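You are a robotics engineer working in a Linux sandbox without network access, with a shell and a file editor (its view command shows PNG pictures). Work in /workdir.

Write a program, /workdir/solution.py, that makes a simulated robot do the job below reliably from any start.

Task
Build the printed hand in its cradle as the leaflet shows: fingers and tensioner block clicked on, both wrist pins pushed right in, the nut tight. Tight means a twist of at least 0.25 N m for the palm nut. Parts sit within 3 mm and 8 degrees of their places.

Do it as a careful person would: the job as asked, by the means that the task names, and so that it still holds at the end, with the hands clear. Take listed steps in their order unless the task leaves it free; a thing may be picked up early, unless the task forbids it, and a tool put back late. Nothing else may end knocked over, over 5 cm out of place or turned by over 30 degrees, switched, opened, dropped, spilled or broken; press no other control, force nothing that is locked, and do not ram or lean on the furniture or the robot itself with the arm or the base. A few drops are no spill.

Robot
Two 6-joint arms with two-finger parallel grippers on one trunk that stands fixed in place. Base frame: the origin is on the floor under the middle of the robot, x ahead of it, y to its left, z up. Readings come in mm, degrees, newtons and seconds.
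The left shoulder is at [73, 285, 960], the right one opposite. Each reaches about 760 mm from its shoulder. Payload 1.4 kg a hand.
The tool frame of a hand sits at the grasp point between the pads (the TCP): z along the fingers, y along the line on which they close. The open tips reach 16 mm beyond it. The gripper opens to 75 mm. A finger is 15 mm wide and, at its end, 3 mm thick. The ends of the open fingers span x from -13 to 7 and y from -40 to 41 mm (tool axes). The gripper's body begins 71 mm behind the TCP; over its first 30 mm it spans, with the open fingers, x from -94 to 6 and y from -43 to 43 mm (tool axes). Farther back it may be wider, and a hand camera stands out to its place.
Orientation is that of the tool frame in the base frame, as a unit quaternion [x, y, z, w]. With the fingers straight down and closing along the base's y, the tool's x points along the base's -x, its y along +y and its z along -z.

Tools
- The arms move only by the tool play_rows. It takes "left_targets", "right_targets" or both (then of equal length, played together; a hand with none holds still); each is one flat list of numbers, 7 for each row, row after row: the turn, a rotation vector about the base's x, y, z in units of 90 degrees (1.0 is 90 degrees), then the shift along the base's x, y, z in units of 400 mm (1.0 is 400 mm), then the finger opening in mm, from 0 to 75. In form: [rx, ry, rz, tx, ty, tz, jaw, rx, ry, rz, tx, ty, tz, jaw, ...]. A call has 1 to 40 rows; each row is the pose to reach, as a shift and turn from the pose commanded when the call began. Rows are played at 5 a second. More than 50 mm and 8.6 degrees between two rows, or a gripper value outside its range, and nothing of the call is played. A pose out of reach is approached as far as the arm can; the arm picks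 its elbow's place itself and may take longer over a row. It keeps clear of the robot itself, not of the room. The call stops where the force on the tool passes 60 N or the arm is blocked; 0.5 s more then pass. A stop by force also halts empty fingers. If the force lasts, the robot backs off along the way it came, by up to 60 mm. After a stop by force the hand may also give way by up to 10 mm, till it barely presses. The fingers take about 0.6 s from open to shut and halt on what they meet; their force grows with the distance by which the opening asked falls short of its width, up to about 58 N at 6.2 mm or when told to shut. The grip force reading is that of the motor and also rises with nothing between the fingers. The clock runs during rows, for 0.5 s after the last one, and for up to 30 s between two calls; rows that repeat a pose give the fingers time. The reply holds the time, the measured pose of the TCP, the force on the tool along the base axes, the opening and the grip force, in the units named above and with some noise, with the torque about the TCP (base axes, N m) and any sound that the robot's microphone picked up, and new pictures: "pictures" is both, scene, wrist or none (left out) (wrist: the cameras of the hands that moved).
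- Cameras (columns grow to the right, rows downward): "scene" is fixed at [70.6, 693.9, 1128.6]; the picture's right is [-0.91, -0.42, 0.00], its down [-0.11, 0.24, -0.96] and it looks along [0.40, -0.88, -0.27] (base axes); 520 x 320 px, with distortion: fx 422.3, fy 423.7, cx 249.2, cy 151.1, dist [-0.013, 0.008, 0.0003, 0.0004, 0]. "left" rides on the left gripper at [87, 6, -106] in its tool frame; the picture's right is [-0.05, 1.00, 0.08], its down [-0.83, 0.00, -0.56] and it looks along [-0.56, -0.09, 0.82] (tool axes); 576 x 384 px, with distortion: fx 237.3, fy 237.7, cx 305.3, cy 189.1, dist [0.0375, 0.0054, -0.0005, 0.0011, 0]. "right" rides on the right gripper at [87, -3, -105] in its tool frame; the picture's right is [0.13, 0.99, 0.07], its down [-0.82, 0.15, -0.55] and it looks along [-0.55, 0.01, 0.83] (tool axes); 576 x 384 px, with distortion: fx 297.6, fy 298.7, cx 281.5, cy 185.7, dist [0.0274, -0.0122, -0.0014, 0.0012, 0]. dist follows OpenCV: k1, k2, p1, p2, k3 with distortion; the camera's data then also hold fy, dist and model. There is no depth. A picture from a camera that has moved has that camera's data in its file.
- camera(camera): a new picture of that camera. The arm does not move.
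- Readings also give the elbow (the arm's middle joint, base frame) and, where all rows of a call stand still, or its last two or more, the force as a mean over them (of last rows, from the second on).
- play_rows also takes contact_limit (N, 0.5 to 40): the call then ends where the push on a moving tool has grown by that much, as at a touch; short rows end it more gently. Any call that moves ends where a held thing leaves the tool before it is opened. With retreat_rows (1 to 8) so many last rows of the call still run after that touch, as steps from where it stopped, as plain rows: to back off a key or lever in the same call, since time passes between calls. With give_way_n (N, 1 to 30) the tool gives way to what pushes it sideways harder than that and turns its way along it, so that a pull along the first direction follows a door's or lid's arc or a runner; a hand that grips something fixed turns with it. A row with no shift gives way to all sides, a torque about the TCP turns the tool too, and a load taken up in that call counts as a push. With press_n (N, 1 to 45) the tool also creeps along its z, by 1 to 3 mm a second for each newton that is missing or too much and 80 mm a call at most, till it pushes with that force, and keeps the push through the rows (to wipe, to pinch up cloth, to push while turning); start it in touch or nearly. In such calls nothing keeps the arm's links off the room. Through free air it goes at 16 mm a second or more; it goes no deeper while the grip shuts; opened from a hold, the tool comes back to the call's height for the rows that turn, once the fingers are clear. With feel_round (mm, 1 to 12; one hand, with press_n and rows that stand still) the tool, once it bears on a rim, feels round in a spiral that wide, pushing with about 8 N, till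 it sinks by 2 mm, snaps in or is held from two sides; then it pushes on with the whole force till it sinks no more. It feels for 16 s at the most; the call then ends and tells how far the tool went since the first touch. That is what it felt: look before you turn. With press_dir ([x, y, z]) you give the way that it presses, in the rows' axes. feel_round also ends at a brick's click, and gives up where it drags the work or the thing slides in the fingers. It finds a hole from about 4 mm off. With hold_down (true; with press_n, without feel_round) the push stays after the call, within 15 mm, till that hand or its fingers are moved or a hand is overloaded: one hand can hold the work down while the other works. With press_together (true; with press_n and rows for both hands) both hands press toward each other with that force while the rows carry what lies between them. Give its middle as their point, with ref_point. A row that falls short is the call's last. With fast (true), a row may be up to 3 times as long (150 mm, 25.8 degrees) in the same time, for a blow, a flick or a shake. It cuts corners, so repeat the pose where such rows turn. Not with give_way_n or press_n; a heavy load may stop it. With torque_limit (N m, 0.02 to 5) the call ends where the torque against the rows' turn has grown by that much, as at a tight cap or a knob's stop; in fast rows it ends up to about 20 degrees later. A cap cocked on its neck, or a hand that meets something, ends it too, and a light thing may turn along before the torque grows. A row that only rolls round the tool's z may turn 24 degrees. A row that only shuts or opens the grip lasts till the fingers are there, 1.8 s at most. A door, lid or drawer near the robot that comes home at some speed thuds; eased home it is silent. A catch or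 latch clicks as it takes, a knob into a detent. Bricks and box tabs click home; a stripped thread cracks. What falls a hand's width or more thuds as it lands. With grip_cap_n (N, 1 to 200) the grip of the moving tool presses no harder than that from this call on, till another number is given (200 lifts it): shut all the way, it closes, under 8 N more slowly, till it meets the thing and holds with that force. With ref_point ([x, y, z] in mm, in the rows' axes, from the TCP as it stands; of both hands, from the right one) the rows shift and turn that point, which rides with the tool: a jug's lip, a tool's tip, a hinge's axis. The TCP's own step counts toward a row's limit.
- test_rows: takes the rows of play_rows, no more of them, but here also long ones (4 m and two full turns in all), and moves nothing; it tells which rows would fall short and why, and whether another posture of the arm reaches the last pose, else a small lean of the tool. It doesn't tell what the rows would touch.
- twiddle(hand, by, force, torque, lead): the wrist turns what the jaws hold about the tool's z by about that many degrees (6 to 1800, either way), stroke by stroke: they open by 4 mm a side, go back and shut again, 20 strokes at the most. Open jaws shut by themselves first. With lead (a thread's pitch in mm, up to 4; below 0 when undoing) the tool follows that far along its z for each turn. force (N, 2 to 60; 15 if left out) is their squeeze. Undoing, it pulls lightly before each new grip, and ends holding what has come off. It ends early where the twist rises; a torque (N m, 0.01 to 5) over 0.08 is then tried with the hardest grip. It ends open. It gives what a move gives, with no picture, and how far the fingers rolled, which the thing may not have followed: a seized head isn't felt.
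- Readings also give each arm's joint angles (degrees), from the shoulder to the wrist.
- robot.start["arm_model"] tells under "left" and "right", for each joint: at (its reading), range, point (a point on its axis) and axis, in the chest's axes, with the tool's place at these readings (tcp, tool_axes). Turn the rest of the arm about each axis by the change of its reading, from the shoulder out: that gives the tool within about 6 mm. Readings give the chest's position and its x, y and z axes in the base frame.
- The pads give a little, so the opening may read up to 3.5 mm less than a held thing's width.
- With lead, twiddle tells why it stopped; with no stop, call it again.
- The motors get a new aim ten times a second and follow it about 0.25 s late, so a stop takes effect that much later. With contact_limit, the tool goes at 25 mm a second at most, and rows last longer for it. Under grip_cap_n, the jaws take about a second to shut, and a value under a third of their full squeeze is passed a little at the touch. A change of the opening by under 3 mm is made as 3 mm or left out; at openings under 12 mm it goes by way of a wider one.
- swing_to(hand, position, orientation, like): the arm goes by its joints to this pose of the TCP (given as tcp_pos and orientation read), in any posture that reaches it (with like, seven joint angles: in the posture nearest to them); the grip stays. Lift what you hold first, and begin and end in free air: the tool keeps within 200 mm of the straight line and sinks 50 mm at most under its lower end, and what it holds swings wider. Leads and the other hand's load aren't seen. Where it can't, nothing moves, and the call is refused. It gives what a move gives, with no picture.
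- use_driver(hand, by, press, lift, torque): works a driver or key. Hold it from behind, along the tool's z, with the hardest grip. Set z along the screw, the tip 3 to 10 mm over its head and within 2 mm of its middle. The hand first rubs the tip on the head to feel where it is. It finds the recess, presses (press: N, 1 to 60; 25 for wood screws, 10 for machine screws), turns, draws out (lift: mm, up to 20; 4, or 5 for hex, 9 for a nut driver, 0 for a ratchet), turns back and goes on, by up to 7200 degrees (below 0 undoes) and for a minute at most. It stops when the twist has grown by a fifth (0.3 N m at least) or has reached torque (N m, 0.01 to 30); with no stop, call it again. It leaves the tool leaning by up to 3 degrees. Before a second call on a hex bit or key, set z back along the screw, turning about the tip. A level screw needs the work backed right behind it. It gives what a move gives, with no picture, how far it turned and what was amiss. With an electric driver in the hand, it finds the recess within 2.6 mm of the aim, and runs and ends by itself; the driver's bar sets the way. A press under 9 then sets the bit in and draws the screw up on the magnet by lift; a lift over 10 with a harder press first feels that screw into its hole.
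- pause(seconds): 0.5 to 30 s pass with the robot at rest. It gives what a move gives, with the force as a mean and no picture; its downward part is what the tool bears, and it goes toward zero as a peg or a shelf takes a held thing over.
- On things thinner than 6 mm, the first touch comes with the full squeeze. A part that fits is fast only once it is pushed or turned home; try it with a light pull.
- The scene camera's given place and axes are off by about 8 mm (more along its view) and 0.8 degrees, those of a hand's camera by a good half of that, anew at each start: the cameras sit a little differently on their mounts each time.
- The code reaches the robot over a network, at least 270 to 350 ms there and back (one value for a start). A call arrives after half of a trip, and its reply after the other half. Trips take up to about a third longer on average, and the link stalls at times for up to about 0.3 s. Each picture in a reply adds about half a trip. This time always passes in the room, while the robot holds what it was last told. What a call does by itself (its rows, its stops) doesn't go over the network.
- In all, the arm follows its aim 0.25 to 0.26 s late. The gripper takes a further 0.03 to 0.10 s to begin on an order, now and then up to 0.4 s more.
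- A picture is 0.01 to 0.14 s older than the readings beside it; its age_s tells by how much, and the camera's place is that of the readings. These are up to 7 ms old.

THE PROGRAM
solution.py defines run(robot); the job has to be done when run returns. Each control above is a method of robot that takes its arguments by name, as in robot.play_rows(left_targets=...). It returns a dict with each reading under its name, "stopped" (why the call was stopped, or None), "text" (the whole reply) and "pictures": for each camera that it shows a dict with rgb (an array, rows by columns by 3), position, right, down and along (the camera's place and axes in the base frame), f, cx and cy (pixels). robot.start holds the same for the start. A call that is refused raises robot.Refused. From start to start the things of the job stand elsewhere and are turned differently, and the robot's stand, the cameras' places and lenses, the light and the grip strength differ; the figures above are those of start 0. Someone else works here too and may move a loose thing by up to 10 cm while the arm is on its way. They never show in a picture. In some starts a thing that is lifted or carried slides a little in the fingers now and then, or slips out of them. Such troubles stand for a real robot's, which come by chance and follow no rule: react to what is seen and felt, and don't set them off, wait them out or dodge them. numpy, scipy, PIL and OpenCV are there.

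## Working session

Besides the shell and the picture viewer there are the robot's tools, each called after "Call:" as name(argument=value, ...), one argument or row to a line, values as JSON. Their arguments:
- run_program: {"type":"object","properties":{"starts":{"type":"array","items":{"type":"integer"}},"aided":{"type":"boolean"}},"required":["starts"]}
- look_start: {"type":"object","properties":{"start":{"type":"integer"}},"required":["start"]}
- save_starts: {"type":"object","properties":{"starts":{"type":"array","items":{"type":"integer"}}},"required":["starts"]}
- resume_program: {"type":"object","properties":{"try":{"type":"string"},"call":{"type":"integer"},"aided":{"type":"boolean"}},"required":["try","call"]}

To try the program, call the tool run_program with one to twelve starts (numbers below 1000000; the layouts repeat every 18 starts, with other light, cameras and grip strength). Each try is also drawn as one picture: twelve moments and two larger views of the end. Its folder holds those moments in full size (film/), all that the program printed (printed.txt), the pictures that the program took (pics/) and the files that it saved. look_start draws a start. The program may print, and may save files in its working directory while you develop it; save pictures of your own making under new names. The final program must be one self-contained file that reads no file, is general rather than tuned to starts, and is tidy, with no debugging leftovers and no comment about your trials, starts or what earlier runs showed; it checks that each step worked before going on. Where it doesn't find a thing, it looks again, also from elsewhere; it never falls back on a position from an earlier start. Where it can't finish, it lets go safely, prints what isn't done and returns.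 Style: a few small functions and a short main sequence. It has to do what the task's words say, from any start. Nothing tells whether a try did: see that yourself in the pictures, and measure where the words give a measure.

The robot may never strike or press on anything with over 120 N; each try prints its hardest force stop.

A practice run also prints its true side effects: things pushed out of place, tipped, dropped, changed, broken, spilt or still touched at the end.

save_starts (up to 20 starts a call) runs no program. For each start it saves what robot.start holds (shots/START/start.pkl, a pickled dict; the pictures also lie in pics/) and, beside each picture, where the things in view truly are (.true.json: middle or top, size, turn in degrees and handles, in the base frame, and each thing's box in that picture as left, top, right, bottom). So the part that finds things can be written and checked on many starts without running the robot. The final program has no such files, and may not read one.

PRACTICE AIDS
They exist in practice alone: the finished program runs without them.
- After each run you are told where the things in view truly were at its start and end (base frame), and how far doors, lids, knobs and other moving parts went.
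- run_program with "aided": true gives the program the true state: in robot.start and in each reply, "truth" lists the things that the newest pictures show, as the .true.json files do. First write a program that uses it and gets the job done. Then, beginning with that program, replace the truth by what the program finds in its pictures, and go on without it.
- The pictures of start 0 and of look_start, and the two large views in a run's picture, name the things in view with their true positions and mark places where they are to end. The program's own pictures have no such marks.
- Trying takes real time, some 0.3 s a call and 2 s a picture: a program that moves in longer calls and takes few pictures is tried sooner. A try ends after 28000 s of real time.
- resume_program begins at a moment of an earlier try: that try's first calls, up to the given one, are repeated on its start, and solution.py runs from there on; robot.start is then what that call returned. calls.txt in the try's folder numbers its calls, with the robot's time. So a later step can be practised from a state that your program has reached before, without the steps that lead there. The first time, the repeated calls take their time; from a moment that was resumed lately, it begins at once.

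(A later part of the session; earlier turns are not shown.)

```bash
cd /workdir && cat src/70_task.py
```

```text
# ---------------------------------------------------------------- the job

# Where the fingers go for pictures of the table: bearing, distance and height from an arm's foot, roll and lean.
FIRST_LOOK = [(bearing, 390, -25, -90, 0) for bearing in (70, 45, 20, -5, -30)] + [
    (-45, 360, 0, 0, 15), (-20, 280, 0, 0, 0), (10, 380, 0, 0, 20), (60, 300, 0, 0, 2)]
SECOND_LOOK = [(60, 440, -60, 0, 15), (40, 560, -60, 0, 30), (10, 500, -60, -45, 15), (-10, 500, -60, 0, 30),
               (-30, 380, -60, -45, 15), (0, 260, -60, -45, 0), (30, 380, -60, 90, 0), (60, 500, -60, 90, 15)]
NUDGES = [(0, 0, 0), (0, 0, 0), (0.3, 0.8, 0.6), (0.3, -0.8, -0.6), (1.2, 0, -0.8), (-1, 0, 0.8)]
RIGHT_IN, DROOPING = 1.2, 3.8  # how far a wrist pin may stand out, and from where it has left the palm
SNUG, TIGHT = 0.33, 0.45  # N m as read, with the joints' friction; the nut has to withstand the one thrice or the other once


class Builder:
    def __init__(self, robot):
        self.cradle = Thing('cradle', 'grey', cradle_solids(), 2.5)
        self.parts = kit(self.cradle)
        self.pending, self.grasp, self.sounds = list(self.parts), None, set()
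        self.world = World([self.cradle, *self.parts])
        self.arms = [Arm(robot, side, self.world.estimate, self.sounds) for side in ('left', 'right')]
        for self.arm in self.arms:
            self.arm.find_camera(robot.start['pictures'][self.arm.side])

    def use(self, arm):
        """Hands the work to an arm; the other one makes way."""
        if arm is not self.arm:
            self.arm.park()
            self.arm = arm
            arm.steady()

    # Looking

    def survey(self, arm, stations):
        """Pictures of an arm's side of the table."""
        self.use(arm)
        views, sign, arm.jaw = [], np.sign(arm.foot.base[1, 3]), 75
        for bearing, distance, height, roll, lean in stations:
            T = at(yaw=sign * bearing) @ pose((0, 180 - lean, 0), (distance, 0, height)) @ at(yaw=-sign * roll)
            arm.travel(arm.real(inverse(T)))
            views.append(arm.photograph())
        return views

    def nearest_arms(self, spot):
        return sorted(self.arms, key=lambda arm: norm(arm.foot.base[:3, 3] - spot))

    def circle_round(self, spot):
        """Pictures of a spot from three sides."""
        arm = self.nearest_arms(spot)[0]
        x, y, _ = (spot - arm.foot.base[:3, 3]) * np.sign(arm.foot.base[:3, 3])
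        bearing, distance = np.degrees(np.arctan2(y, x)), np.clip(np.hypot(x, y), 240, 520)
        return self.survey(arm, [(bearing, distance, -60, roll, (distance - 220) / 10) for roll in (-70, 0, 70)])

    def take_stock(self):
        """Finds the cradle, the leaflet behind it, and the parts."""
        world = self.world
        views = [view for arm in self.arms for view in self.survey(arm, FIRST_LOOK)]
        world.calibrate(views, [part for part in self.parts if part.colour in FINGERS or part.name == 'cuff'])
        if not world.find_fixture(self.cradle, views, at(440, -50, world.level), (150, 450, 36)):
            raise Trouble('the cradle was not found')
        leaflet = Thing('leaflet', 'white', [(prism([(0, 0), (155, 277), (155, 0)], -218, 218, 1) / world.scale, 'own')], 6)
        world.find_fixture(leaflet, views, at(z=world.level - self.cradle.pose()[2, 3]) @ self.cradle.pose() @ at(230),
                           (64, 120, 12), False)
        world.things.append(leaflet)
        for part in self.parts:
            part.frame = None
        plain_last = sorted(self.parts, key=lambda part: (part.least_score, 'orange' in part.name, 'tip' not in part.name))
        for part in [part for part in plain_last if not world.find(part, views, *self.work_area())]:
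            if not self.look_closer(part, views):
                self.search(part, world.middle(self.cradle), [SECOND_LOOK])

    def work_area(self):
        return self.cradle.pose() @ at(85), (315, 660)

    def look_closer(self, part, views):
        """Goes to the clearest patches of a part's colour that no known thing accounts for. Tells whether it is there."""
        world = self.world
        spots = [spot for spot in world.spots(views, part, *self.work_area())[:20] if world.distances(spot[None]) > 10]
        return any(world.find(part, self.circle_round(spot), at(*spot), (80, 80)) for spot in spots[:2])

    def search(self, part, spot, rounds):
        """Looks for a part all over the table, beginning on the side of the given spot."""
        surveys = (self.survey(arm, stations) for arm in self.nearest_arms(spot) for stations in rounds)
        return any(self.world.find(part, views, *self.work_area()) or self.look_closer(part, views) for views in surveys)

    def locate(self, part, spot):
        """Looks for a part round a spot, first in the latest picture, and failing that everywhere."""
        area = at(*spot), (130 + part.shape.radius,) * 2
        if not (self.world.find(part, [self.arm.view], *area) or self.world.find(part, self.circle_round(spot), *area)
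                or self.search(part, spot, [SECOND_LOOK, FIRST_LOOK])):
            raise Trouble('it was not found')

    def look(self, skip=None):
        """Takes a picture and learns from the things in it that lie where they were."""
        world, view = self.world, self.arm.photograph()
        for thing in [self.cradle, *self.parts]:
            if thing.frame and thing is not skip:
                sighting = world.track(view, thing, 4 + 8 * view.stretch, 0.1 if thing.shape.radius > 60 else 0.4, FIRM)
                if sighting and sighting.edges > 0.3:
                    world.accept(sighting)
        world.estimate.solve()
        return view

    def doubt_hand(self, spread=IN_PLACE):
        """The parts that don't click have some play, so a touch may have moved them."""
        for part in self.parts:
            if part.mounted and not part.clicks:
                self.world.put(part, self.seat(part), part.base, spread)

    def confirm(self, part):
        """Looks at a loose part from nearby. Tells whether it is seen to lie as was thought."""
        world, view = self.world, self.look(part)
        sighting = world.track(view, part, 7 + 5 * view.stretch, 0.2, FIRM)
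        if not sighting or sighting.edges < 0.38 or sighting.colours < 0.1:
            return False
        highest = max(map(world.floor, moved(part.pose(), part.shape.skin[:20] * world.scale)))
        world.put(part, part.pose(), world.table, ON_CRADLE if part.touched and highest > world.level else ON_TABLE)
        world.accept(sighting)
        world.estimate.solve()
        return True

    def inspect_hold(self, part, anew=False):
        """Sees how the part sits in the fingers, and returns the tool's pose in the part's frame."""
        world, view = self.world, self.look(part)
        if self.arm.opening < self.grasp.width / 2:
            raise Trouble('it is not in the hand')
        sighting = world.track(view, part, 6, 0.1, FIRM)
        if sighting and sighting.edges > 0.3:
            slipped = not near(sighting.pose, world.seen_from(view, part.pose()), 6, 6)
            if slipped or anew:
                world.put(part, part.pose(), Hand(self.arm), SLIPPED if slipped else GRIPPED, PAD)
            world.accept(sighting)
            world.estimate.solve()
        return inv(part.frame.local())

    def seat(self, part):
        """Where a part belongs, turned the way that is nearest to how it is now."""
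        return min((part.base.pose() @ self.world.rescaled(place) for place in part.places),
                   key=lambda T: norm((T - part.pose())[:3, :3]))

    # Carrying

    def approach(self, part, grasp, sure):
        """Brings the open jaws round a part. Unless sure of its place, gives up if it is not seen there."""
        self.use(grasp.arm)
        arm, arm.jaw, T = grasp.arm, 75, tool_pose(grasp, part.pose())
        arm.travel(at(z=10) @ T @ at(*moved(inv(T), self.world.middle(part))[:2] - (8, 0), -55 - 0.4 * part.shape.radius))
        if not (self.confirm(part) or sure):
            return False
        arm.grip(grasp.opening)
        for _ in range(3):
            arm.settle(at(z=19) @ tool_pose(grasp, part.pose()), 4)
            before = inv(arm.tool()) @ part.pose()
            if not (self.confirm(part) or sure):
                return False
            if near(before, inv(arm.tool()) @ part.pose(), 4, 10):
                break
        T, part.touched = tool_pose(grasp, part.pose()), True
        self.world.put(part, part.pose(), self.world.table, ON_TABLE)
        arm.settle(at(z=17) @ T, (2, 2, 5))
        arm.settle(T, 1.3)
        if (arm.tool() - T)[2, 3] > 4.5:
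            raise Trouble('a finger came down on something')
        return True

    def seize(self, part, grasp):
        arm = self.arm
        held = inv(arm.tool()) @ part.pose() @ grasp.hold
        held = pose(twist(held)[:3] * Y, moved(held, PAD) * (1, 0, 1)) @ at(*-PAD) @ inv(grasp.hold)
        arm.grip(0)
        if abs(arm.opening + 1.5 - grasp.width) > 4:
            raise Trouble('the grip missed')
        self.grasp = grasp
        self.world.put(part, Hand(arm).pose() @ held, Hand(arm), GRIPPED, PAD)

    def lift(self, part):
        if near(part.pose(), self.seat(part), 16, 25):
            self.arm.glide(at(*part.base.pose()[:3, :3] @ part.entry) @ self.arm.tool())
        self.arm.rise(50)
        self.inspect_hold(part)

    def set_down(self, part, T):
        arm = self.arm
        arm.travel(at(z=50) @ T @ inv(part.frame.local()))
        hold = self.inspect_hold(part, True)
        arm.settle(at(z=5) @ T @ hold, 2.5)
        arm.press(T @ hold)
        self.world.put(part, self.world.lying(part, T, part.rests), self.world.table, ON_TABLE)
        self.let_go(self.grasp.width + 12)

    def let_go(self, opening, height=50):
        self.grasp = None
        self.arm.grip(opening)
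        self.arm.rise(height)

    def fetch(self, part):
        """Gets a part into a hand that can mount it, setting it down on the way where another grasp is needed."""
        world = self.world
        if not part.frame:
            self.locate(part, world.middle(self.cradle))
        sure = part.frame.parent is part.base
        for _ in range(8):
            (grasp, relay), spot = plan(world, self.arms, part, self.cradle), world.middle(part)
            if not self.approach(part, grasp, sure):
                self.locate(part, spot)
                sure = norm(world.middle(part) - spot) < 5
                continue
            self.seize(part, grasp)
            self.lift(part)
            if relay is None:
                return
            self.set_down(part, relay)
            sure = False
        raise Trouble('it could not be taken')

    def recover(self, part):
        """After a mishap: lifts the hand clear, lays down what it still holds, and looks for the part afresh."""
        arm, world = self.arm, self.world
        if not self.grasp:
            arm.grip(arm.opening + 8)
        arm.rise(np.clip(world.level + 110 - arm.tool()[2, 3], 5, 60))
        if self.grasp and arm.opening > 2:
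            self.set_down(part, plan_rest(world, arm, part, self.cradle))
        self.grasp = None
        arm.grip(75)
        if part.frame and part.frame.parent is not part.base:
            self.look(part)
            self.locate(part, world.middle(part))

    # Joining

    def lower(self, part, nudge):
        """Lines a held part up with its place and brings it there. Returns how far off it comes to rest."""
        arm, way, start = self.arm, part.base.pose()[:3, :3] @ unit(part.entry), norm(part.entry) * self.world.scale + 3
        hold = at(*nudge) @ self.inspect_hold(part, True)
        arm.settle(at(*way * (start + 6)) @ self.seat(part) @ hold, 2)
        self.doubt_hand()
        hold = at(*nudge) @ self.inspect_hold(part)
        arm.settle(at(*way * start) @ self.seat(part) @ hold, 0.7 + 1.3 * abs(way))
        arm.creep(self.seat(part) @ hold, way * start)
        self.doubt_hand()
        self.inspect_hold(part)
        return (part.pose() - self.seat(part))[:3, 3]

    def insert(self, part):
        entry = part.base.pose()[:3, :3] @ part.entry
        for nudge in NUDGES:
            off, way = self.lower(part, nudge), unit(entry)
            if 'snap' in self.sounds or off @ way < (4.5 if part.clicks else 3.5) and norm(np.cross(off, way)) < 2.7:
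                return
            self.arm.press(at(*entry + way * (5 - off @ way)) @ self.arm.tool())
        raise Trouble('it did not go in')

    def mount(self, part):
        arm, world = self.arm, self.world
        poses = [part.base.pose() @ world.rescaled(at(*part.entry * 1.5) @ place) @ inv(part.frame.local()) for place in part.places]
        arm.travel(at(z=43) @ min(poses, key=lambda T: arm.strain(T) + abs(arm.joints(T)[5]) / 100))
        self.sounds.discard('snap')
        self.insert(part)
        arm.snap_in(range(12, part.clicks + 1, 10), [world.middle(part)])
        self.release(part)

    def release(self, part):
        part.mounted = True
        self.world.put(part, self.seat(part), part.base, IN_PLACE)
        self.let_go(self.grasp.width + 6)
        self.arm.grip(75)
        self.doubt_hand()
        self.look()

    # Fastening

    def bridge(self, part):
        """Presses on a finger part with one fingertip while the other keeps the palm from tipping. Tells whether it snapped."""
        world, palm = self.world, self.parts[0]
        spot = self.seat(part) @ world.rescaled(at(part.shape.middle[0], 0, 18))
        arm, T, anchor = plan_bridge(world, self.arms, palm, spot, ON_PALM + ON_LINKS * (part.base is not palm))
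        self.use(arm)
        self.sounds.discard('snap')
        arm.grip(norm(anchor - spot[:3, 3]) - 2.7)
        arm.travel(at(z=35) @ T)
        before = self.seat(part)
        self.doubt_hand()
        self.look()
        change = self.seat(part) @ inv(before)
        arm.settle(at(z=8) @ change @ T, (1, 1, 3))
        arm.creep(change @ T, 7 * Z)
        arm.snap_in((25, 40, 52, 60), moved(change, spot[:3, 3] + np.outer(np.linspace(0.6, -0.5, 12), anchor - spot[:3, 3])))
        arm.rise(40)
        return 'snap' in self.sounds

    def tug(self, part):
        """Lifts a part a little. Tells whether the hand comes along."""
        grasp, _ = plan(self.world, self.arms, part, self.cradle)
        part.mounted = False
        self.approach(part, grasp, True)
        self.seize(part, grasp)
        start, before = self.arm.tool(), self.seat(part)
        self.arm.settle(at(z=6.5) @ start, (4, 4, 1.2))
        self.doubt_hand(LIFTED)
        self.look(part)
        rise = (self.seat(part) - before)[2, 3]
        self.arm.press(start, 4)
        self.arm.press(self.arm.tool())
        self.release(part)
        return rise > 3

    def click_home(self, part):
        """Tells whether a part could be made to hold. What has popped off meanwhile is pressed on again."""
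        snapped = 'snap' in self.sounds
        if 'pop' in self.sounds:
            self.sounds.clear()
            for other in self.parts:
                if other.colour in FINGERS and other.mounted and (snapped or other is not part):
                    self.bridge(other)
        return snapped or part.colour in FINGERS and (self.bridge(part) or self.bridge(part)) or self.tug(part)

    def pin_place(self, pin):
        """Where a wrist pin belongs when the cuff is in the middle of its play."""
        return self.seat(pin.base) @ self.world.rescaled(pin.places[0])

    def stand_behind(self, pin):
        stance = plan_tap(self.world, self.arms, pin, self.pin_place(pin))
        self.use(stance.arm)
        self.arm.jaw = stance.opening
        self.arm.travel(at(z=45) @ self.pin_place(pin) @ stance.hold)
        self.doubt_hand()
        self.look(pin)
        self.arm.settle(self.pin_place(pin) @ stance.hold, 2)

    def gauge(self, pin):
        """How far a wrist pin is seen to stand out."""
        world, view = self.world, self.look(pin)
        sightings = []
        for out, droop in ((0, 5), (7, 13)):
            world.put(pin, self.pin_place(pin) @ pose(-droop * Y) @ at(-out), pin.base, FIRM)
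            sightings.append(world.track(view, pin, 6, 0.2, FIRM))
        best = max(filter(None, sightings), key=lambda sighting: sighting.edges, default=None)
        if not best or best.edges < 0.2:
            return np.inf
        world.put(pin, view.camera() @ world.rescaled(best.pose), pin.base, FIRM)
        return -(inv(self.pin_place(pin)) @ pin.pose())[0, 3]

    def tap(self, pin):
        """Pushes a wrist pin in with the back of an opening finger, slowly so that nothing is jolted."""
        arm, narrow = self.arm, self.arm.jaw
        _, gap, depth = moved(inv(arm.tool()) @ self.pin_place(pin), self.world.scale * HEAD_RIM)
        for short in (9.6, 6.4, 3.2, 0):
            arm.grip(2 * (abs(gap) - np.interp(depth, (-12.4, 14.2), (7.45, 2.7))) - short)
        arm.grip(narrow)
        self.doubt_hand()

    def drive_home(self, *pins):
        """Whatever shifts the cuff pushes a pin out, so they are pushed in by turns till both stay."""
        other_is_in = False
        for pin in pins * 6:
            self.stand_behind(pin)
            out = self.gauge(pin)
            if out < RIGHT_IN and other_is_in:
                return self.arm.rise(30)
            if RIGHT_IN <= out < DROOPING:
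                self.tap(pin)
                out = self.gauge(pin)
            other_is_in = out < RIGHT_IN
            self.arm.rise(30)
            if out >= DROOPING:
                pin.mounted = False
                self.pending.insert(0, pin)
                self.add(pin)
        print('The wrist pins are not both seen to be right in.')

    def wind(self, centre, width):
        """One stroke on the nut, in short steps once it resists. Returns the most torque that it withstood."""
        arm, arm.jaw, poses = self.arm, width + 12, plan_stroke(self.arm, centre)
        arm.follow([arm.joints(at(z=16) @ poses[0])])
        arm.settle(at(z=13) @ poses[0], (1.5, 1.5, 4))
        arm.settle(poses[0], 1.2)
        arm.grip(0)
        torques, count = [0], 2
        while len(poses) and arm.opening > width - 5 and np.mean(torques[-2:]) < TIGHT:
            batch, poses = np.split(poses, [count])
            if arm.turn(batch, max(torques[-1] - 0.06, 0)) or not near(arm.tool(), batch[-1], 7, 20):
                break
            torques.append(arm.torque[2])
            count = 7 if torques[-1] < 0.14 else 2
        arm.press(arm.tool())
        self.let_go(width + 12, 16)
        return np.convolve(torques, (0.5, 0.5)).max()

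    def screw(self, nut):
        """Runs the nut down its stud. Tells whether it got tight."""
        world, torques = self.world, []
        for _ in range(36):
            torques.append(self.wind(self.seat(nut) @ at(z=7), 24.8 * world.scale))
            self.doubt_hand()
            world.put(nut, self.seat(nut), nut.base, (0.3, 0.3, 30, 0.3, 0.3, 3))
            self.look()
            nut.places = [at(2.2, 0, np.clip((inv(nut.base.pose()) @ nut.pose())[2, 3] / world.scale, 30, 38))]
            if torques[-1] >= TIGHT or sum(torque > SNUG for torque in torques) > 2:
                return True
        return False

    def fasten(self, part):
        """Makes a part fast where the leaflet asks for that."""
        if part.name == 'nut' and not self.screw(part):
            raise Trouble('it did not get tight')
        if part.clicks and not self.click_home(part):
            part.mounted = False
            raise Trouble('it did not click')

    def add(self, part):
        """Takes a part from wherever it lies and joins it to the hand, starting afresh after a mishap."""
        for attempt in range(5):
            try:
                if attempt:
                    self.recover(part)
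                if not part.mounted:
                    self.fetch(part)
                    self.mount(part)
                self.fasten(part)
                return self.pending.remove(part)
            except Trouble as trouble:
                print(f'{part.name}: {trouble}')
                part.mishaps.append(self.arm.tool())
        raise Trouble(f'the {part.name} could not be put on')

    def withdraw(self):
        """Lays down what is still held and takes both hands away from the work."""
        with contextlib.suppress(Trouble):
            if self.grasp:
                self.recover(self.pending[0])
        for arm in self.arms:
            with contextlib.suppress(Trouble):
                arm.park()


def run(robot):
    builder = Builder(robot)
    *hand, first_pin, second_pin, block = builder.parts
    try:
        builder.take_stock()
        for part in (*hand, first_pin, second_pin):
            builder.add(part)
        builder.drive_home(first_pin, second_pin)
        builder.add(block)
        builder.drive_home(first_pin, second_pin)
    except Trouble as trouble:
        print(f'Stopped: {trouble}. Not done:', ', '.join(part.name for part in builder.pending) or 'the last push on the pins')
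    builder.withdraw()
```

```bash
cd /workdir && cat src/60_plan.py
```

```text
# ---------------------------------------------------------------- the parts, in the leaflet's order

HEAD_RIM = np.array([-11.5, 0, 8.3])  # where a finger meets a wrist pin from behind
SIDES_AND_BACK = 90 * X, -90 * X, 180 * X
ON_PALM = [(46, y, 20.7) for y in range(-40, 41, 10)]  # where a fingertip can hold the hand down
ON_LINKS = [moved(knuckle, (x, 0, 18.1)) for knuckle, *_ in FINGERS.values() for x in (-16, 13, 24)]


class Part(Thing):
    """A loose part. It goes to its place on a base from an offset, the entry, where it may first touch.

    Each grip is a point, a closing direction and a width; those as wide as the first serve to mount the part.
    For a part that clicks on, clicks is the force with which it may be pressed down while it is held.
    """

    def __init__(self, name, colour, solids, base, place, entry, grips, falls=(), turns=(0,), lean=12, clicks=0):
        super().__init__(name, colour, solids)
        self.base, self.places, self.entry = base, [place @ at(yaw=turn) for turn in turns], entry
        self.grips, self.lean, self.clicks = grips, lean, clicks
        self.touched, self.mounted, self.mishaps = False, False, []
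        self.rests += [self.touching(pose(fall)) for fall in falls]


def finger_part(name, colour, solids, base, place, middle, end):
    grips = [((middle, 0, 9.5), Y, 16.4), ((middle, 0, 9), Z, 18), ((end / 2 - 3.6, 0, 9), X, end + 7.3)]
    return Part(f'{colour} {name}', colour, solids, base, place, 13 * Z, grips, SIDES_AND_BACK, clicks=32)


def wrist_pin(name, cuff, side):
    solids = [(prism(circle(0, 0, 9.6, 6), -11.1, 0, 0), 'own'), (prism(circle(0, 0, 2.9), 0, 16.2, 0), 'steel')]
    return Part(name, 'black', solids, cuff, at(54.4, 41.5 * side, 14.4, -90 * side), 16 * side * Y,
                [((-12.5, 0, 0), Y, 19.2), ((3, 0, 0), X, 28.2), ((-2, 0, 0), Y, 18)], [-90 * Y], lean=-24)


def kit(cradle):
    palm = Part('palm', 'blue', palm_solids(), cradle, at(), 8.5 * Z,
                [((3.5, 0, 14), unit(Y + skew * X), 14.8) for skew in (0, 0.5, -0.5)] + [((-22, 0, 12), Y, 64.6)])
    links = [finger_part('link', colour, link_solids(length), palm, knuckle, length / 2 - 2, length + 7.3)
             for colour, (knuckle, length, _, _) in FINGERS.items()]
    links[0].clicks = links[1].clicks = 12  # more would tip the palm, or pry the first link off
    tips = [finger_part('tip', link.colour, tip_solids(length), link, at(joint), 17, length)
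            for link, (_, joint, length, _) in zip(links, FINGERS.values())]
    bar = Part('tendon bar', 'pink', [slab(6.9, 24.4, 14.2), dot(0, 0, 3.6, 14.2)], palm, at(27.7, 0, 4.1), 23 * Z,
               [((0, 0, 10), Y, 48.8), ((0, 0, 8), X, 13.8), ((0, 0, 7), Z, 14.6)], (90 * Y, -90 * Y), (0, 180))
    cover = Part('cover', 'white', cover_solids(), palm, at(0, 0, 20.7), 16.6 * Z, [((14.9, 0, 7.5), X, 53), ((-6, 0, 7.5), Y, 69)])
    nut = Part('nut', 'brass', [(prism(circle(0, 0, 12.4, 24), 0, 11.4), 'own'), dot(0, 0, 3.2, 11.4)], palm,
               at(2.2, 0, 37.3), 1 * Z, [((0, 0, 8.5), Y, 24.8)], turns=range(0, 360, 20), lean=0)
    cuff = Part('cuff', 'blue', cuff_solids(), palm, at(-78.8), 24 * Z,
                [((0, 0, 51), Y, 14.6), ((0, 0, 51), X, 25.4), ((54, 37, 15), Y, 6), ((54, -37, 15), Y, 6)])
    pins = [wrist_pin('first wrist pin', cuff, -1), wrist_pin('second wrist pin', cuff, 1)]
    block = Part('tensioner block', 'white', block_solids(), cuff, at(z=43.1), 9.7 * Z,
                 [((0, 0, 10), Y, 27.6), ((0, 0, 9), X, 39.6), ((0, 0, 8.5), Z, 17.4)], SIDES_AND_BACK, (0, 180), clicks=62)
    return [palm, *links, *tips, bar, cover, nut, cuff, *pins, block]


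# ---------------------------------------------------------------- planning

TRUNK = Shape([(box(-100, 166, -440, 440, 789, 864), 'own')]
              + [(prism(circle(60, y, 70), 864, 1040), 'own') for y in (300, -300)], 100)
Grasp = collections.namedtuple('Grasp', 'cost arm hold width opening slack mounts')


@functools.cache
def gripper_points(side, opening):
    bulk = [box(-94, 0, -45, 45, -90, -69), prism(circle(-44, 0, 36, 8), -200, -90), box(0, 99, -20, 20, -131, -112)]
    shape = Shape(jaw_solids(side, opening) + [(corners, 'bulk') for corners in bulk], 4)
    return np.vstack([shape.points, shape.corners])


def clearance(world, arm, T, opening, part, part_pose):
    """The room that the open gripper has at pose T, with the part lying at part_pose."""
    points = gripper_points(arm.side, round(min(opening, 75)))
    as_read = moved(arm.foot.base @ forward(arm.joints(T)), points)
    allowance, points = 0.05 * norm((points - PAD) * (1, 0.3, 1), axis=1), moved(T, points)
    room = np.minimum(points[:, 2] - world.level + 6 - allowance, world.distances(points, part, part_pose))
    return min((room - allowance).min(), TRUNK.depths(np.vstack([points, as_read])).min() / 3)


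def grasps(world, arms, part, T, slacks=((0, 0, 0),)):
    """All ways to hold a part that lies at pose T. With slack, the closing jaws turn the part into line."""
    down = -T[2, :3]
    for (number, (point, axis, width)), sign in itertools.product(enumerate(part.grips), (1, -1)):
        if abs(axis @ down) > 0.5:
            continue
        allowed = [slack for slack in slacks if np.radians(abs(slack[0])) * width < np.ptp(part.shape.corners @ down) / 2]
        square = at(*np.multiply(point, world.scale))
        square[:3, 0], square[:3, 1] = unit(np.cross(sign * axis, down)), sign * axis
        square[:3, 2] = np.cross(square[:3, 0], square[:3, 1])
        for lean in range(-54, 61, 6):
            hold = square @ pose((0, -lean, 0)) @ at(*-PAD * (part.lean != 0, 1, 1))
            deepest = ((moved(hold, [(5.7, 0, 14.2), (-6.4, 0, 14.2)]) - square[:3, 3]) @ down).max()
            hold = at(*(6 * world.scale - deepest) * down) @ hold
            mounts = width == part.grips[0][2] and down[2] < -0.9 and abs(lean - part.lean) <= (18 if part.lean else 0)
            for arm, slack, place in itertools.product(arms, allowed, part.places[:len(part.places) // 2 or 1]):
                cost = 4 * (number > 0) + ((lean - part.lean) / 10) ** 2 + norm(slack)
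                across = (width * world.scale + 14 * abs(np.sin(np.radians(slack[2])))) / np.cos(np.radians(slack[2]))
                yield Grasp(cost, arm, inv(part.places[0]) @ place @ hold, width * world.scale, across, slack,
                            mounts and not any(slack))


def tool_pose(grasp, T):
    rise = np.sin(np.radians(abs(grasp.slack[0]))) * grasp.opening / 2
    return at(z=rise) @ T @ grasp.hold @ pose(grasp.slack, PAD) @ at(*-PAD)


def feasible(world, part, T, options, gap, most=10, least_room=0):
    """The cheapest grasps that reach the part at pose T and have room with the jaws a gap wider than the part."""
    opened = [grasp._replace(opening=grasp.opening + gap) for grasp in options]
    rated = [grasp._replace(cost=grasp.cost + grasp.arm.strain(tool) + 15 * sum(near(tool, other, 60, 15) for other in part.mishaps) ** 2)
             for grasp in opened for tool in [tool_pose(grasp, T)]]
    chosen = []
    for grasp in sorted(rated, key=cost_of):
        if grasp.cost < np.inf and sum(other.arm is grasp.arm for other in chosen) < most:
            room = clearance(world, grasp.arm, tool_pose(grasp, T), grasp.opening, part, T)
            if room > least_room:
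                chosen.append(grasp._replace(cost=grasp.cost + max(3 - room, 0) ** 2))
    return sorted(chosen, key=cost_of)


def cost_of(option):
    return option[0]


def mountings(world, arms, part):
    """The grasps with which a part can be put in its place."""
    found = []
    for place in part.places[:2]:
        T = part.base.pose() @ world.rescaled(place)
        found += feasible(world, part, T, [grasp for grasp in grasps(world, arms, part, T) if grasp.mounts], 4)
    return sorted(found, key=cost_of)


def pickups(world, arms, part, most=10):
    slacks = [(0, 0, 0)] + [(roll, 0, yaw) for roll in (-24, -12, 0, 12, 24) for yaw in (-40, -20, 0, 20, 40) if roll or yaw]
    for allowed, gap, least_room in ((slacks[:1], 12, 0), (slacks, 9, 0), (slacks, 7, -2.5)):
        found = feasible(world, part, part.pose(), grasps(world, arms, part, part.pose(), allowed), gap, most, least_room)
        if found:
            break
    return found


def straddling(a, b, lean):
    """The tool's pose with a fingertip on each of two points."""
    T = at(*(a + b) / 2)
    T[:3, 0], T[:3, 1] = unit(np.cross(Z, b - a)), unit(b - a)
    T[:3, 2] = np.cross(T[:3, 0], T[:3, 1])
    return T @ pose((0, -lean, 0)) @ at(-5.7 if lean > 0 else 6.4, 0, -14.2)


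def plan_bridge(world, arms, palm, spot, anchors):
    """The arm, the pose and the anchor with which one fingertip best presses on a spot while the other holds the palm down."""
    def cost(option):
        arm, T, anchor = option
        q, (behind, beside, _) = arm.joints(T), -moved(inv(spot), anchor)
        if behind < 30 or norm(anchor - spot[:3, 3]) > 77 or strain(q) == np.inf:
            return np.inf
        ahead = lead(q, -35 * behind / (behind - 15) * T[2, :3], FINGERTIP)
        return strain(q) + min(strain(q + ahead), 30) + norm(ahead) / 3 + 400 / behind + abs(beside) / 5 + 16 * (1 + T[2, 2])
    return min(((arm, straddling(*(spot[:3, 3], anchor)[::way], lean), anchor)
                for anchor in moved(palm.pose(), np.multiply(anchors, world.scale))
                for arm, way, lean in itertools.product(arms, (1, -1), range(-21, 46, 6))), key=cost)


def plan_tap(world, arms, pin, T):
    """The way to stand with both fingers behind the head of a pin at pose T."""
    options = [Grasp(((lean - 6) / 10) ** 2, arm, at(-36, 0, 8, yaw) @ pose((0, 180 - lean, 0)) @ at(3, 0, -4), 0, 0, (0, 0, 0), False)
               for arm, yaw, lean in itertools.product(arms, (90, -90), range(-18, 37, 6))]
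    return feasible(world, pin, T, options, 14, least_room=-np.inf)[0]


def plan_stroke(arm, centre):
    """The longest run of poses that turn the tool clockwise about a point, each as upright as the arm's reach allows."""
    tilts = [pose(lean * unit(np.cross((centre - arm.foot.base)[:3, 3], Z)), centre[:3, 3]) for lean in np.arange(0, 4, 0.25)]
    poses = np.array([[tilt @ at(yaw=yaw) @ pose(180 * X) @ at(2.5, 0, -10) for tilt in tilts] for yaw in range(0, 360, 7)])
    poses = poses[np.arange(len(poses)), (arm.strain(poses) < np.inf).argmax(1)]
    poses = poses[np.argsort(arm.joints(poses)[:, 5])]
    return max(np.split(poses, np.flatnonzero(arm.strain(poses) == np.inf)), key=len)[1:]


def cells(points):
    """Columns and rows in a map of the table."""
    return np.int32((points[:, :2] + (0, 1100)) / 2)


def free_poses(world, part, cradle, rest):
    """Poses on the table, lying on the given face, that leave a part room; and that room."""
    lying = world.rescaled(at(*-moved(rest, part.shape.middle)[:2]) @ rest)
    poses = np.vstack([shifted(at(450, 0, world.level, yaw) @ lying, around(260, 20), around(900, 20))
                       for yaw in range(0, 360, 15)])
    free = np.zeros((1100, 450), np.uint8)
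    cv2.fillConvexPoly(free, cells(moved(cradle.pose(), [(220, 520, 0), (-98, 520, 0), (-160, 0, 0), (-98, -520, 0), (220, -520, 0)])), 1)
    free[:, :95] = 0
    for thing in world.things:
        if thing.frame and thing is not part:
            cv2.fillConvexPoly(free, cv2.convexHull(cells(moved(thing.pose(), thing.shape.corners * world.scale))), 0)
    rim = part.shape.corners[ConvexHull(moved(rest, part.shape.corners)[:, :2]).vertices]
    probes = np.vstack([rim, part.shape.skin[:int(part.shape.radius)]])
    distances, room = 2 * cv2.distanceTransform(free, cv2.DIST_L2, 5), np.inf
    for probe in np.insert(probes * world.scale, 3, 1, axis=1):
        column, row = cells(poses @ probe).T
        room = np.minimum(room, distances[row, column])
    return poses[room > 8], room[room > 8]


def plan_rest(world, arm, part, cradle):
    """A pose on the table where an arm can lay down the part that it holds."""
    poses, room = free_poses(world, part, cradle, nearest_rest(part.rests, part.pose()))
    return poses[(arm.strain(poses @ inv(part.frame.local())) - np.minimum(room, 60) + 99 * (poses[:, 0, 3] < 300)).argmin()]


def has_room(world, part, grasp, T):
    return clearance(world, grasp.arm, T @ grasp.hold, grasp.width + 12, part, T) > 0


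def tipping(world, part, options, before, after):
    """A part that is turned from one face to another is let go a little early, and tips over by itself.

    Returns its pose at that moment, seen from where it comes to lie, and the grasps that can get it there.
    """
    early = world.rescaled(inv(after) @ part.touching(pose(twist(before @ inv(after))[:3] / 4) @ after))
    afield = at(1500, 0, world.level) @ [world.rescaled(before), world.rescaled(after) @ early]
    return early, [grasp for grasp in options for upward in [(afield[1] @ grasp.hold)[2]]
                   if upward[2] < -0.45 and abs(upward[1]) < 0.3 and all(has_room(world, part, grasp, T) for T in afield)]


def plan_relay(world, arms, part, cradle, mounting):
    """A grasp and a pose on the table that bring a part nearer to where one of the mounting grasps can take it."""
    now = nearest_rest(part.rests, part.pose())
    first = pickups(world, arms, part, 10 if now is part.rests[0] else 60)
    for rest in sorted(part.rests, key=lambda rest: (-round(rest[2, 2]), rest is not now)):
        early, usable = tipping(world, part, first, now, rest)
        onward = [grasp for better in part.rests if round(better[2, 2] - rest[2, 2]) == 1
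                  for grasp in tipping(world, part, grasps(world, arms, part, rest), rest, better)[1]] or mounting
        if not usable:
            continue
        poses, room = free_poses(world, part, cradle, rest)
        leaving = np.array([grasp.cost + 10 * (1 + (rest @ early @ grasp.hold)[2, 2]) + grasp.arm.strain(poses @ early @ grasp.hold)
                            for grasp in usable])
        taking = np.array([grasp.cost + grasp.arm.strain(poses @ grasp.hold) for grasp in onward])
        costs = (leaving.min(0) + taking.min(0) + 10 * ramp(room, 40, 8)
                 + norm(poses[:, :2, 3] - part.pose()[:2, 3], axis=1) / 200 + 4 * ramp(poses[:, 0, 3], 340, 240))
        for i in np.argsort(costs)[:min(300, np.isfinite(costs).sum())]:
            grasp, T = usable[leaving[:, i].argmin()], poses[i] @ early
            if has_room(world, part, grasp, T) and has_room(world, part, onward[taking[:, i].argmin()], poses[i]):
                return grasp, T
    return None


def plan(world, arms, part, cradle):
    """How to take a part next: a grasp, and where to set it down first if it can't go straight to its place."""
    options = mountings(world, arms, part)
    for margin in (8, np.inf) if options else ():
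        onward = [grasp for grasp in options if grasp.cost < options[0].cost + margin]
        alike = [grasp._replace(hold=inv(place) @ part.places[0] @ grasp.hold) for grasp in onward for place in part.places]
        direct = feasible(world, part, part.pose(), alike, 8) if part.pose()[2, 2] > 0.9 else []
        relayed = None if direct and direct[0].cost < options[0].cost + 55 else plan_relay(world, arms, part, cradle, onward)
        if relayed or direct:
            return relayed or (direct[0], None)
    raise Trouble('it cannot be reached')
```

```bash
cd /workdir && cat src/50_world.py
```

```text
# ---------------------------------------------------------------- what has been seen

HUES = {'purple': (265, 35), 'red': (357, 16), 'orange': (21, 14), 'yellow': (47, 16), 'green': (125, 55),
        'blue': (222, 25), 'pink': (335, 20), 'brass': (43, 18)}
# How far a pose may be off: turns about x, y and z, then shifts.
ON_TABLE, ON_CRADLE = (0.5, 0.5, 30, 50, 50, 0.3), (6, 6, 30, 50, 50, 1.5)
IN_PLACE, LIFTED = (0.4, 0.4, 1.5, 1.5, 1, 0.4), (3, 3, 1.5, 1.5, 1, 6)
GRIPPED, SLIPPED = (2, 3, 2, 1, 0.7, 1), (3, 15, 3, 6, 1, 6)
FIRM, LOOSE = (4, 4, 5, 5, 5, 5), (6, 6, 10, 20, 20, 20)


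class Estimate:
    """Robust least squares over everything seen so far."""

    def __init__(self):
        self.x, self.spread, self.facts = np.zeros(0), np.zeros(0), []

    def unknowns(self, *spread):
        self.x, self.spread = np.r_[self.x, np.zeros(len(spread))], np.r_[self.spread, spread]
        return np.arange(len(self.x))[-len(spread):]

    def learn(self, index, misfit):
        """Notes that misfit(), six numbers that depend on the given unknowns, should vanish."""
        now, slopes = misfit(), np.zeros((6, len(index)))
        for column, i in enumerate(index):
            self.x[i] += 0.01
            slopes[:, column] = (misfit() - now) / 0.01
            self.x[i] -= 0.01
        self.facts.append((slopes.ravel(), np.tile(index, 6), [len(index)] * 6, now - slopes @ self.x[index]))

    def solve(self):
        slopes, columns, counts, base = map(np.concatenate, zip(*self.facts))
        slopes = sparse.csr_matrix((slopes, columns, np.r_[0, np.cumsum(counts)]), (len(base), len(self.x)))
        for tolerance in (1000, 100, 20, 20):
            misfit = ((base + slopes @ self.x).reshape(-1, 6) ** 2).sum(1)
            weighted = slopes.T @ sparse.diags(np.repeat(1 / (1 + misfit / tolerance), 6))
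            self.x = spsolve((weighted @ slopes + sparse.diags(self.spread ** -2)).tocsc(), -weighted @ base)


class Frame:
    """A pose that hangs on another one, with six unknown corrections about a pivot."""

    def __init__(self, estimate, parent, base, spread, pivot=None):
        self.estimate, self.parent, self.base, self.own = estimate, parent, base, estimate.unknowns(*spread)
        self.pivot = base if pivot is None else at(*pivot)
        self.beyond = inv(self.pivot) @ base

    def unknowns(self):
        return np.r_[self.parent.unknowns(), self.own] if self.parent else self.own

    def local(self):
        return self.pivot @ untwist(self.estimate.x[self.own]) @ self.beyond

    def pose(self):
        return self.parent.pose() @ self.local() if self.parent else self.local()


class Posture:
    """Where an arm's tool truly is at given joint readings."""

    def __init__(self, arm, q):
        self.unknowns, self.pose = arm.unknowns, functools.partial(arm.real, q)


class Hand:
    """An arm's tool as it stood for its latest picture: what a held thing hangs on."""

    def __init__(self, arm):
        self.arm = arm

    def unknowns(self):
        return self.arm.view.tool.unknowns()

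    def pose(self):
        return self.arm.view.tool.pose()


class View(Picture):
    """A picture of a hand camera, with the gripper blanked out and its grey used to balance the colours."""

    def __init__(self, arm, data, opening):
        super().__init__(data)
        self.arm = arm
        q = inverse(inv(arm.foot.base) @ camera_pose(data) @ inv(arm.bracket.base))
        self.stretch = ramp(q[2], 45, 20) ** 2  # the readings are least true with the elbow nearly straight
        self.tool = Frame(arm.estimate, Posture(arm, q), np.eye(4), np.repeat([0.15 + self.stretch / 3, 0.6 + 6 * self.stretch], 3))
        gripper = np.zeros(self.free.shape, np.uint8)
        for corners, _ in jaw_solids(arm.side, opening) + [(box(-94, 2, -48, 48, -110, -70), 'own')]:
            cv2.fillConvexPoly(gripper, cv2.convexHull(np.int32(self.pixels(moved(inv(arm.bracket.pose()), corners)))), 1)
        self.free &= cv2.dilate(gripper, np.ones((7, 7))) == 0
        grey = np.median(unit(self.rgb[gripper > 0] + 2.0), axis=0)
        hsv = cv2.cvtColor(cv2.GaussianBlur(np.float32(self.rgb / grey), (0, 0), 0.8), cv2.COLOR_RGB2HSV)
        self.hsv = np.float16(hsv / (1, 1, np.median(hsv[self.free, 2])))

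    def camera(self):
        return self.tool.pose() @ self.arm.bracket.pose()

    def likeness(self, colour, pixels):
        """How much the given pixels look like a colour, from 0 to 1."""
        hue, saturation, value = np.moveaxis(np.float32(self.read(self.hsv, pixels)), -1, 0)
        if colour == 'black':
            return ramp(value, 1.0, 0.4) * ramp(saturation * value, 0.3, 0.1)
        if colour == 'white':
            return ramp(value, 0.5, 1.2) * ramp(saturation, 0.35, 0.08)
        if colour == 'grey':
            return ramp(saturation, 0.35, 0.15)
        middle, width = HUES[colour]
        return np.exp(-(((hue - middle + 180) % 360 - 180) / width) ** 2) * ramp(saturation, 0.1, 0.8 if 0 < middle < 60 else 0.6)


class Thing:
    def __init__(self, name, colour, solids, spacing=1.2):
        self.name, self.colour, self.shape, self.frame = name, colour, Shape(solids, spacing), None
        self.rests = [self.touching(at())]
        self.least_score = {'white': 0.38, 'black': 0.27, 'brass': 0.27}.get(colour, 0.19)

    def touching(self, T):
        """A pose like T in which the thing just touches the ground."""
        return at(z=-moved(T, self.shape.corners)[:, 2].min()) @ T

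    def unknowns(self):
        return self.frame.unknowns()

    def pose(self):
        return self.frame.pose()


def nearest_rest(rests, T):
    return max(rests, key=lambda rest: rest[2, :3] @ T[2, :3])


class Sighting:
    """A thing fitted into one view. Its pose is the camera's view of it, in the kit's units."""

    def __init__(self, view, thing, guess, index, spread=LOOSE):
        self.view, self.thing, shape = view, thing, thing.shape
        self.pose, self.firmness = view.fit(shape, guess, index, spread)
        self.edges = view.agreement(shape, [self.pose], index, 0.3)[0]
        pixels = view.pixels(moved(self.pose, shape.skin))
        shown = view.shows(pixels) & ~shape.hides(inv(self.pose)[:3, 3], shape.skin)
        matches = [view.likeness(colour, pixels[shown & (shape.skin_paints == paint)])
                   for paint, colour in (('own', thing.colour), ('black', 'black'))]
        self.colours = min([match.mean() for match in matches if len(match) > 4], default=0)
        self.score = self.edges * np.sqrt(self.colours)


class World:
    def __init__(self, things):
        self.estimate, self.things = Estimate(), things
        self.table = Frame(self.estimate, None, at(400, 0, 742), (0.01, 0.01, 0.01, 0.01, 0.01, 12))
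        self.size = self.estimate.unknowns(6)

    @property
    def scale(self):
        return 0.95 + self.estimate.x[self.size[0]] / 100

    @property
    def level(self):
        return self.table.pose()[2, 3]

    def rescaled(self, T, power=1):
        T = np.array(T)
        T[..., :3, 3] *= self.scale ** power
        return T

    def seen_from(self, view, T):
        return self.rescaled(inv(view.camera()) @ T, -1)

    def floor(self, spot):
        """The height of what a thing would lie on at a spot: the table or the cradle."""
        cradle, column = self.things[0], np.array([(*spot[:2], self.level + height) for height in range(20)])
        if not cradle.frame:
            return self.level
        inside = cradle.shape.depths(moved(inv(cradle.pose()), column) / self.scale).min(1) < 0.5
        return column[inside, 2].max(initial=self.level)

    def middle(self, thing):
        return moved(thing.pose(), thing.shape.middle * self.scale)

    def distances(self, points, part=None, part_pose=None):
        """How far points are from the known things, up to 15 mm. A part may be taken to lie at another pose."""
        distances = np.full(len(points), 15.0)
        for thing in self.things:
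            if thing.frame:
                inside = moved(inv(part_pose if thing is part else thing.pose()), points) / self.scale
                close = norm(inside - thing.shape.middle, axis=1) < thing.shape.radius + 15
                if close.any():
                    distances[close] = np.minimum(distances[close], thing.shape.depths(inside[close]).min(1))
        return distances

    def hidden(self, view, points, skip=None, margin=-0.3):
        """Which points lie behind a thing whose place is known."""
        hidden, eye = np.zeros(len(points), bool), view.camera()[:3, 3]
        rays = unit(points - eye)
        for thing in self.things:
            if thing.frame and thing is not skip:
                close = ~hidden & (norm(np.cross(rays, self.middle(thing) - eye), axis=1) < thing.shape.radius + 5)
                if close.any():
                    inward = inv(thing.pose())
                    hidden[close] = thing.shape.hides(moved(inward, eye) / self.scale,
                                                     moved(inward, points[close]) / self.scale, margin)
        return hidden

    def open_edges(self, view, thing, seen):
        """The edge points of a thing that a view shows, and their share of those that face it."""
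        index = thing.shape.edges(inv(seen)[:3, 3])
        points = moved(seen, thing.shape.points[index])
        shown = view.shows(view.pixels(points)) & (points[:, 2] > 20)
        shown[shown] = ~self.hidden(view, moved(view.camera(), points[shown] * self.scale), thing)
        return index[shown], shown.sum() / max(len(index), 1)

    def accept(self, sighting):
        view, frame = sighting.view, sighting.thing.frame
        ray = sighting.pose[:3, :3].T @ moved(sighting.pose, sighting.thing.shape.middle)
        doubt = inv(sighting.firmness + np.eye(6) * 1e-4) + np.diag([12 / sighting.thing.shape.radius] * 3 + [0.25] * 3) ** 2
        doubt[3:, 3:] += np.outer(ray, ray) * (0.6 / sighting.thing.shape.radius) ** 2
        weight = np.linalg.cholesky(inv(doubt)).T
        index = np.unique(np.r_[view.tool.unknowns(), view.arm.bracket.own, frame.unknowns(), self.size])
        self.estimate.learn(index, lambda: weight @ twist(inv(sighting.pose) @ self.seen_from(view, frame.pose())))

    def put(self, thing, T, parent, spread, pivot=None):
        """Hangs a thing on a parent at about pose T. The spread is meant along the parent's axes."""
        local = inv(parent.pose()) @ T
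        thing.frame = Frame(self.estimate, parent, local, spread, local[:3, 3] if pivot is None else pivot)

    def track(self, view, thing, doubt=3, least=0.35, spread=LOOSE):
        """The thing as a view shows it within doubt of where it is expected; None if too little of it is in sight."""
        seen = self.seen_from(view, thing.pose())
        middle = moved(seen, thing.shape.middle)
        if middle[2] < 0.45 * norm(middle) - thing.shape.radius or norm(middle) > 400 + 3 * thing.shape.radius:
            return None
        index, share = self.open_edges(view, thing, seen)
        if share >= least:
            steps = around(doubt, max(norm(middle) / 220, doubt / 20))
            poses = shifted(seen, steps, steps)
            seen = poses[view.agreement(thing.shape, poses, index[::len(index) // 200 + 1], 1.2).argmax()]
            index, share = self.open_edges(view, thing, seen)
        return Sighting(view, thing, seen, index, spread) if share >= least else None

    def spots(self, views, thing, centre, reach):
        """Places on the table where the views show a patch of a thing's colour, the clearest first."""
        x, y = np.meshgrid(around(reach[0], 3), around(reach[1], 3))
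        points = moved(centre, np.dstack([x, y, 0 * x]))
        points[..., 2] = self.level + 0.6 * np.ptp(thing.shape.corners[:, 2])
        window = np.ones((int(thing.shape.radius / 3) * 2 + 3,) * 2)
        total, weights = np.zeros(x.shape), np.full(x.shape, 0.1)
        for view in views:
            seen = moved(inv(view.camera()), points)
            pixels, distance = view.pixels(seen), norm(seen, axis=2)
            shown = view.shows(pixels) & (seen[..., 2] > 20) & (distance < 500 + 2 * thing.shape.radius)
            like = np.ones(x.shape, np.float32)
            like[shown] = view.likeness(thing.colour, pixels[shown])
            weight = shown * (300 / distance) ** 2
            total += weight * cv2.morphologyEx(like, cv2.MORPH_TOPHAT, window)
            weights += weight
        like = np.subtract(*[cv2.GaussianBlur(total / weights, (0, 0), thing.shape.radius / k) for k in (10, 3)])
        peaks = (like == cv2.dilate(like, window)) & (like > 0.03)
        return points[peaks][np.argsort(-like[peaks])]

    def witnesses(self, views, thing, spot):
        """The views that show a spot and what lies around it, the nearest first."""
        ring = spot + prism(np.vstack([circle(0, 0, k * thing.shape.radius, 6) for k in (0.3, 0.7)]), 0, 0)
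        shares = [(view.shows(view.pixels(moved(inv(view.camera()), ring))) & ~self.hidden(view, ring, thing, 1)).mean()
                  for view in views]
        ranked = [(norm(view.camera()[:3, 3] - spot) / share ** 2, view) for view, share in zip(views, shares) if share > 0.7]
        return [view for distance, view in sorted(ranked, key=lambda pair: pair[0]) if distance < 550 + 3 * thing.shape.radius]

    def examine(self, view, thing, spot, rests):
        """The best sighting of a thing that lies near a spot."""
        shape, floor, sightings = thing.shape, self.floor(spot), []
        steps = around(4 + shape.radius / 4, max(norm(spot - view.camera()[:3, 3]) / 160, shape.radius / 20))
        for rest in rests:
            lying, scores, guesses = self.rescaled(at(*-moved(rest, shape.middle)[:2]) @ rest), [], []
            for yaw in range(0, 360, 10):
                poses = self.seen_from(view, shifted(at(*spot[:2], floor, yaw) @ lying, steps, steps))
                agreement = view.agreement(shape, poses, shape.edges(inv(poses[len(poses) // 2])[:3, 3], 200), 1.2)
                scores.append(agreement.max())
                guesses.append(poses[agreement.argmax()])
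            peaks = scores * (scores >= np.maximum(np.roll(scores, 1), np.roll(scores, -1)))
            sightings += [Sighting(view, thing, guesses[i], shape.edges(inv(guesses[i])[:3, 3], 600))
                          for i in np.argsort(-peaks)[:3]]
        best = max(sightings, key=lambda sighting: sighting.score)
        return min((sighting for sighting in sightings if sighting is best or sighting.score > 0.7 * best.score),
                   key=lambda sighting: view.unexplained(shape, sighting.pose, moved(best.pose, shape.middle)))

    def find(self, thing, views, centre, reach):
        """Looks for a thing within reach (x, y) of a pose on the table. Tells whether it was found."""
        best, tried, rests = (thing.least_score, None, []), 0, thing.rests if thing.touched else thing.rests[:1]
        for spot in self.spots(views, thing, centre, reach)[:80]:
            witnesses = self.witnesses(views, thing, spot)[:4] if tried < 8 else []
            tried += bool(witnesses)
            for view in witnesses[:2]:
                self.put(thing, self.grounded(self.examine(view, thing, spot, rests), rests), self.table, ON_TABLE)
                sightings = list(filter(None, (self.track(view, thing, 4, 0.6, FIRM) for view in witnesses)))
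                score = sum(sighting.score for sighting in sightings) / (len(sightings) + 0.2)
                best = max(best, (score, thing.frame, sightings), key=lambda trial: trial[0])
        thing.score, thing.frame, sightings = best
        for sighting in sightings:
            self.accept(sighting)
        self.estimate.solve()
        return bool(sightings)

    def lying(self, thing, T, rests):
        """The pose in which a thing comes to lie when it is let go at pose T."""
        rest, middle = self.rescaled(nearest_rest(rests, T)), thing.shape.middle * self.scale
        spot = moved(T, middle)
        return at(*spot[:2], self.floor(spot), yaw_of(T @ inv(rest))) @ at(*-moved(rest, middle)[:2]) @ rest

    def grounded(self, sighting, rests):
        """The lying pose that looks most like a sighting."""
        camera, thing = sighting.view.camera(), sighting.thing
        T, middle = camera @ self.rescaled(sighting.pose), thing.shape.middle * self.scale
        ray, drop = moved(T, middle) - camera[:3, 3], moved(self.lying(thing, T, rests) - T, middle)[2]
        return self.lying(thing, at(*ray * drop / ray[2]) @ T, rests)

    def calibrate(self, views, things):
        """Learns the arms' errors, the table's height and the kit's size from parts that several views show."""
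        sightings, known = [], len(self.estimate.facts)
        for thing in things:
            found = [self.examine(view, thing, spot, thing.rests[:1]) for view in views
                     for spot in self.spots([view], thing, at(450, -100), (330, 800))[:2] if self.witnesses([view], thing, spot)]
            best = max(found, key=lambda sighting: sighting.score, default=None)
            if best and best.score > 0.25:
                self.put(thing, self.grounded(best, thing.rests[:1]), self.table, ON_TABLE)
                sightings += [sighting for sighting in found if sighting.score > 0.6 * best.score
                              and near(self.grounded(sighting, thing.rests[:1]), thing.pose(), 80, 20)]
        for _ in range(3):
            del self.estimate.facts[known:]
            for sighting in sightings:
                self.accept(sighting)
            self.estimate.solve()

    def find_fixture(self, thing, views, centre, reach, exact=True):
        """Finds a large thing by its outline, within reach (x, y, turn) of a pose on the table."""
        for step, blur in ((8, 4), (2, 1.2)):
            poses = np.vstack([shifted(centre @ at(yaw=yaw), around(reach[0], step), around(reach[1], step))
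                               for yaw in around(reach[2], step / 2)])
            scores = 0
            for view in views:
                seen = self.seen_from(view, poses @ self.rescaled(thing.rests[0]))
                index = thing.shape.edges(inv(seen[len(seen) // 2])[:3, 3], 150)
                scores += view.agreement(thing.shape, seen, index, blur)
            centre, reach = poses[scores.argmax()], (12, 12, 6)
        self.put(thing, centre @ self.rescaled(thing.rests[0]), self.table, (0.1, 0.1, 10, 30, 30, 1))
        sightings = [sighting for view in views if (sighting := self.track(view, thing, 3, 0.25)) and sighting.edges > 0.2]
        for sighting in sightings if exact else []:
            self.accept(sighting)
        self.estimate.solve()
        return len(sightings) > 1
```

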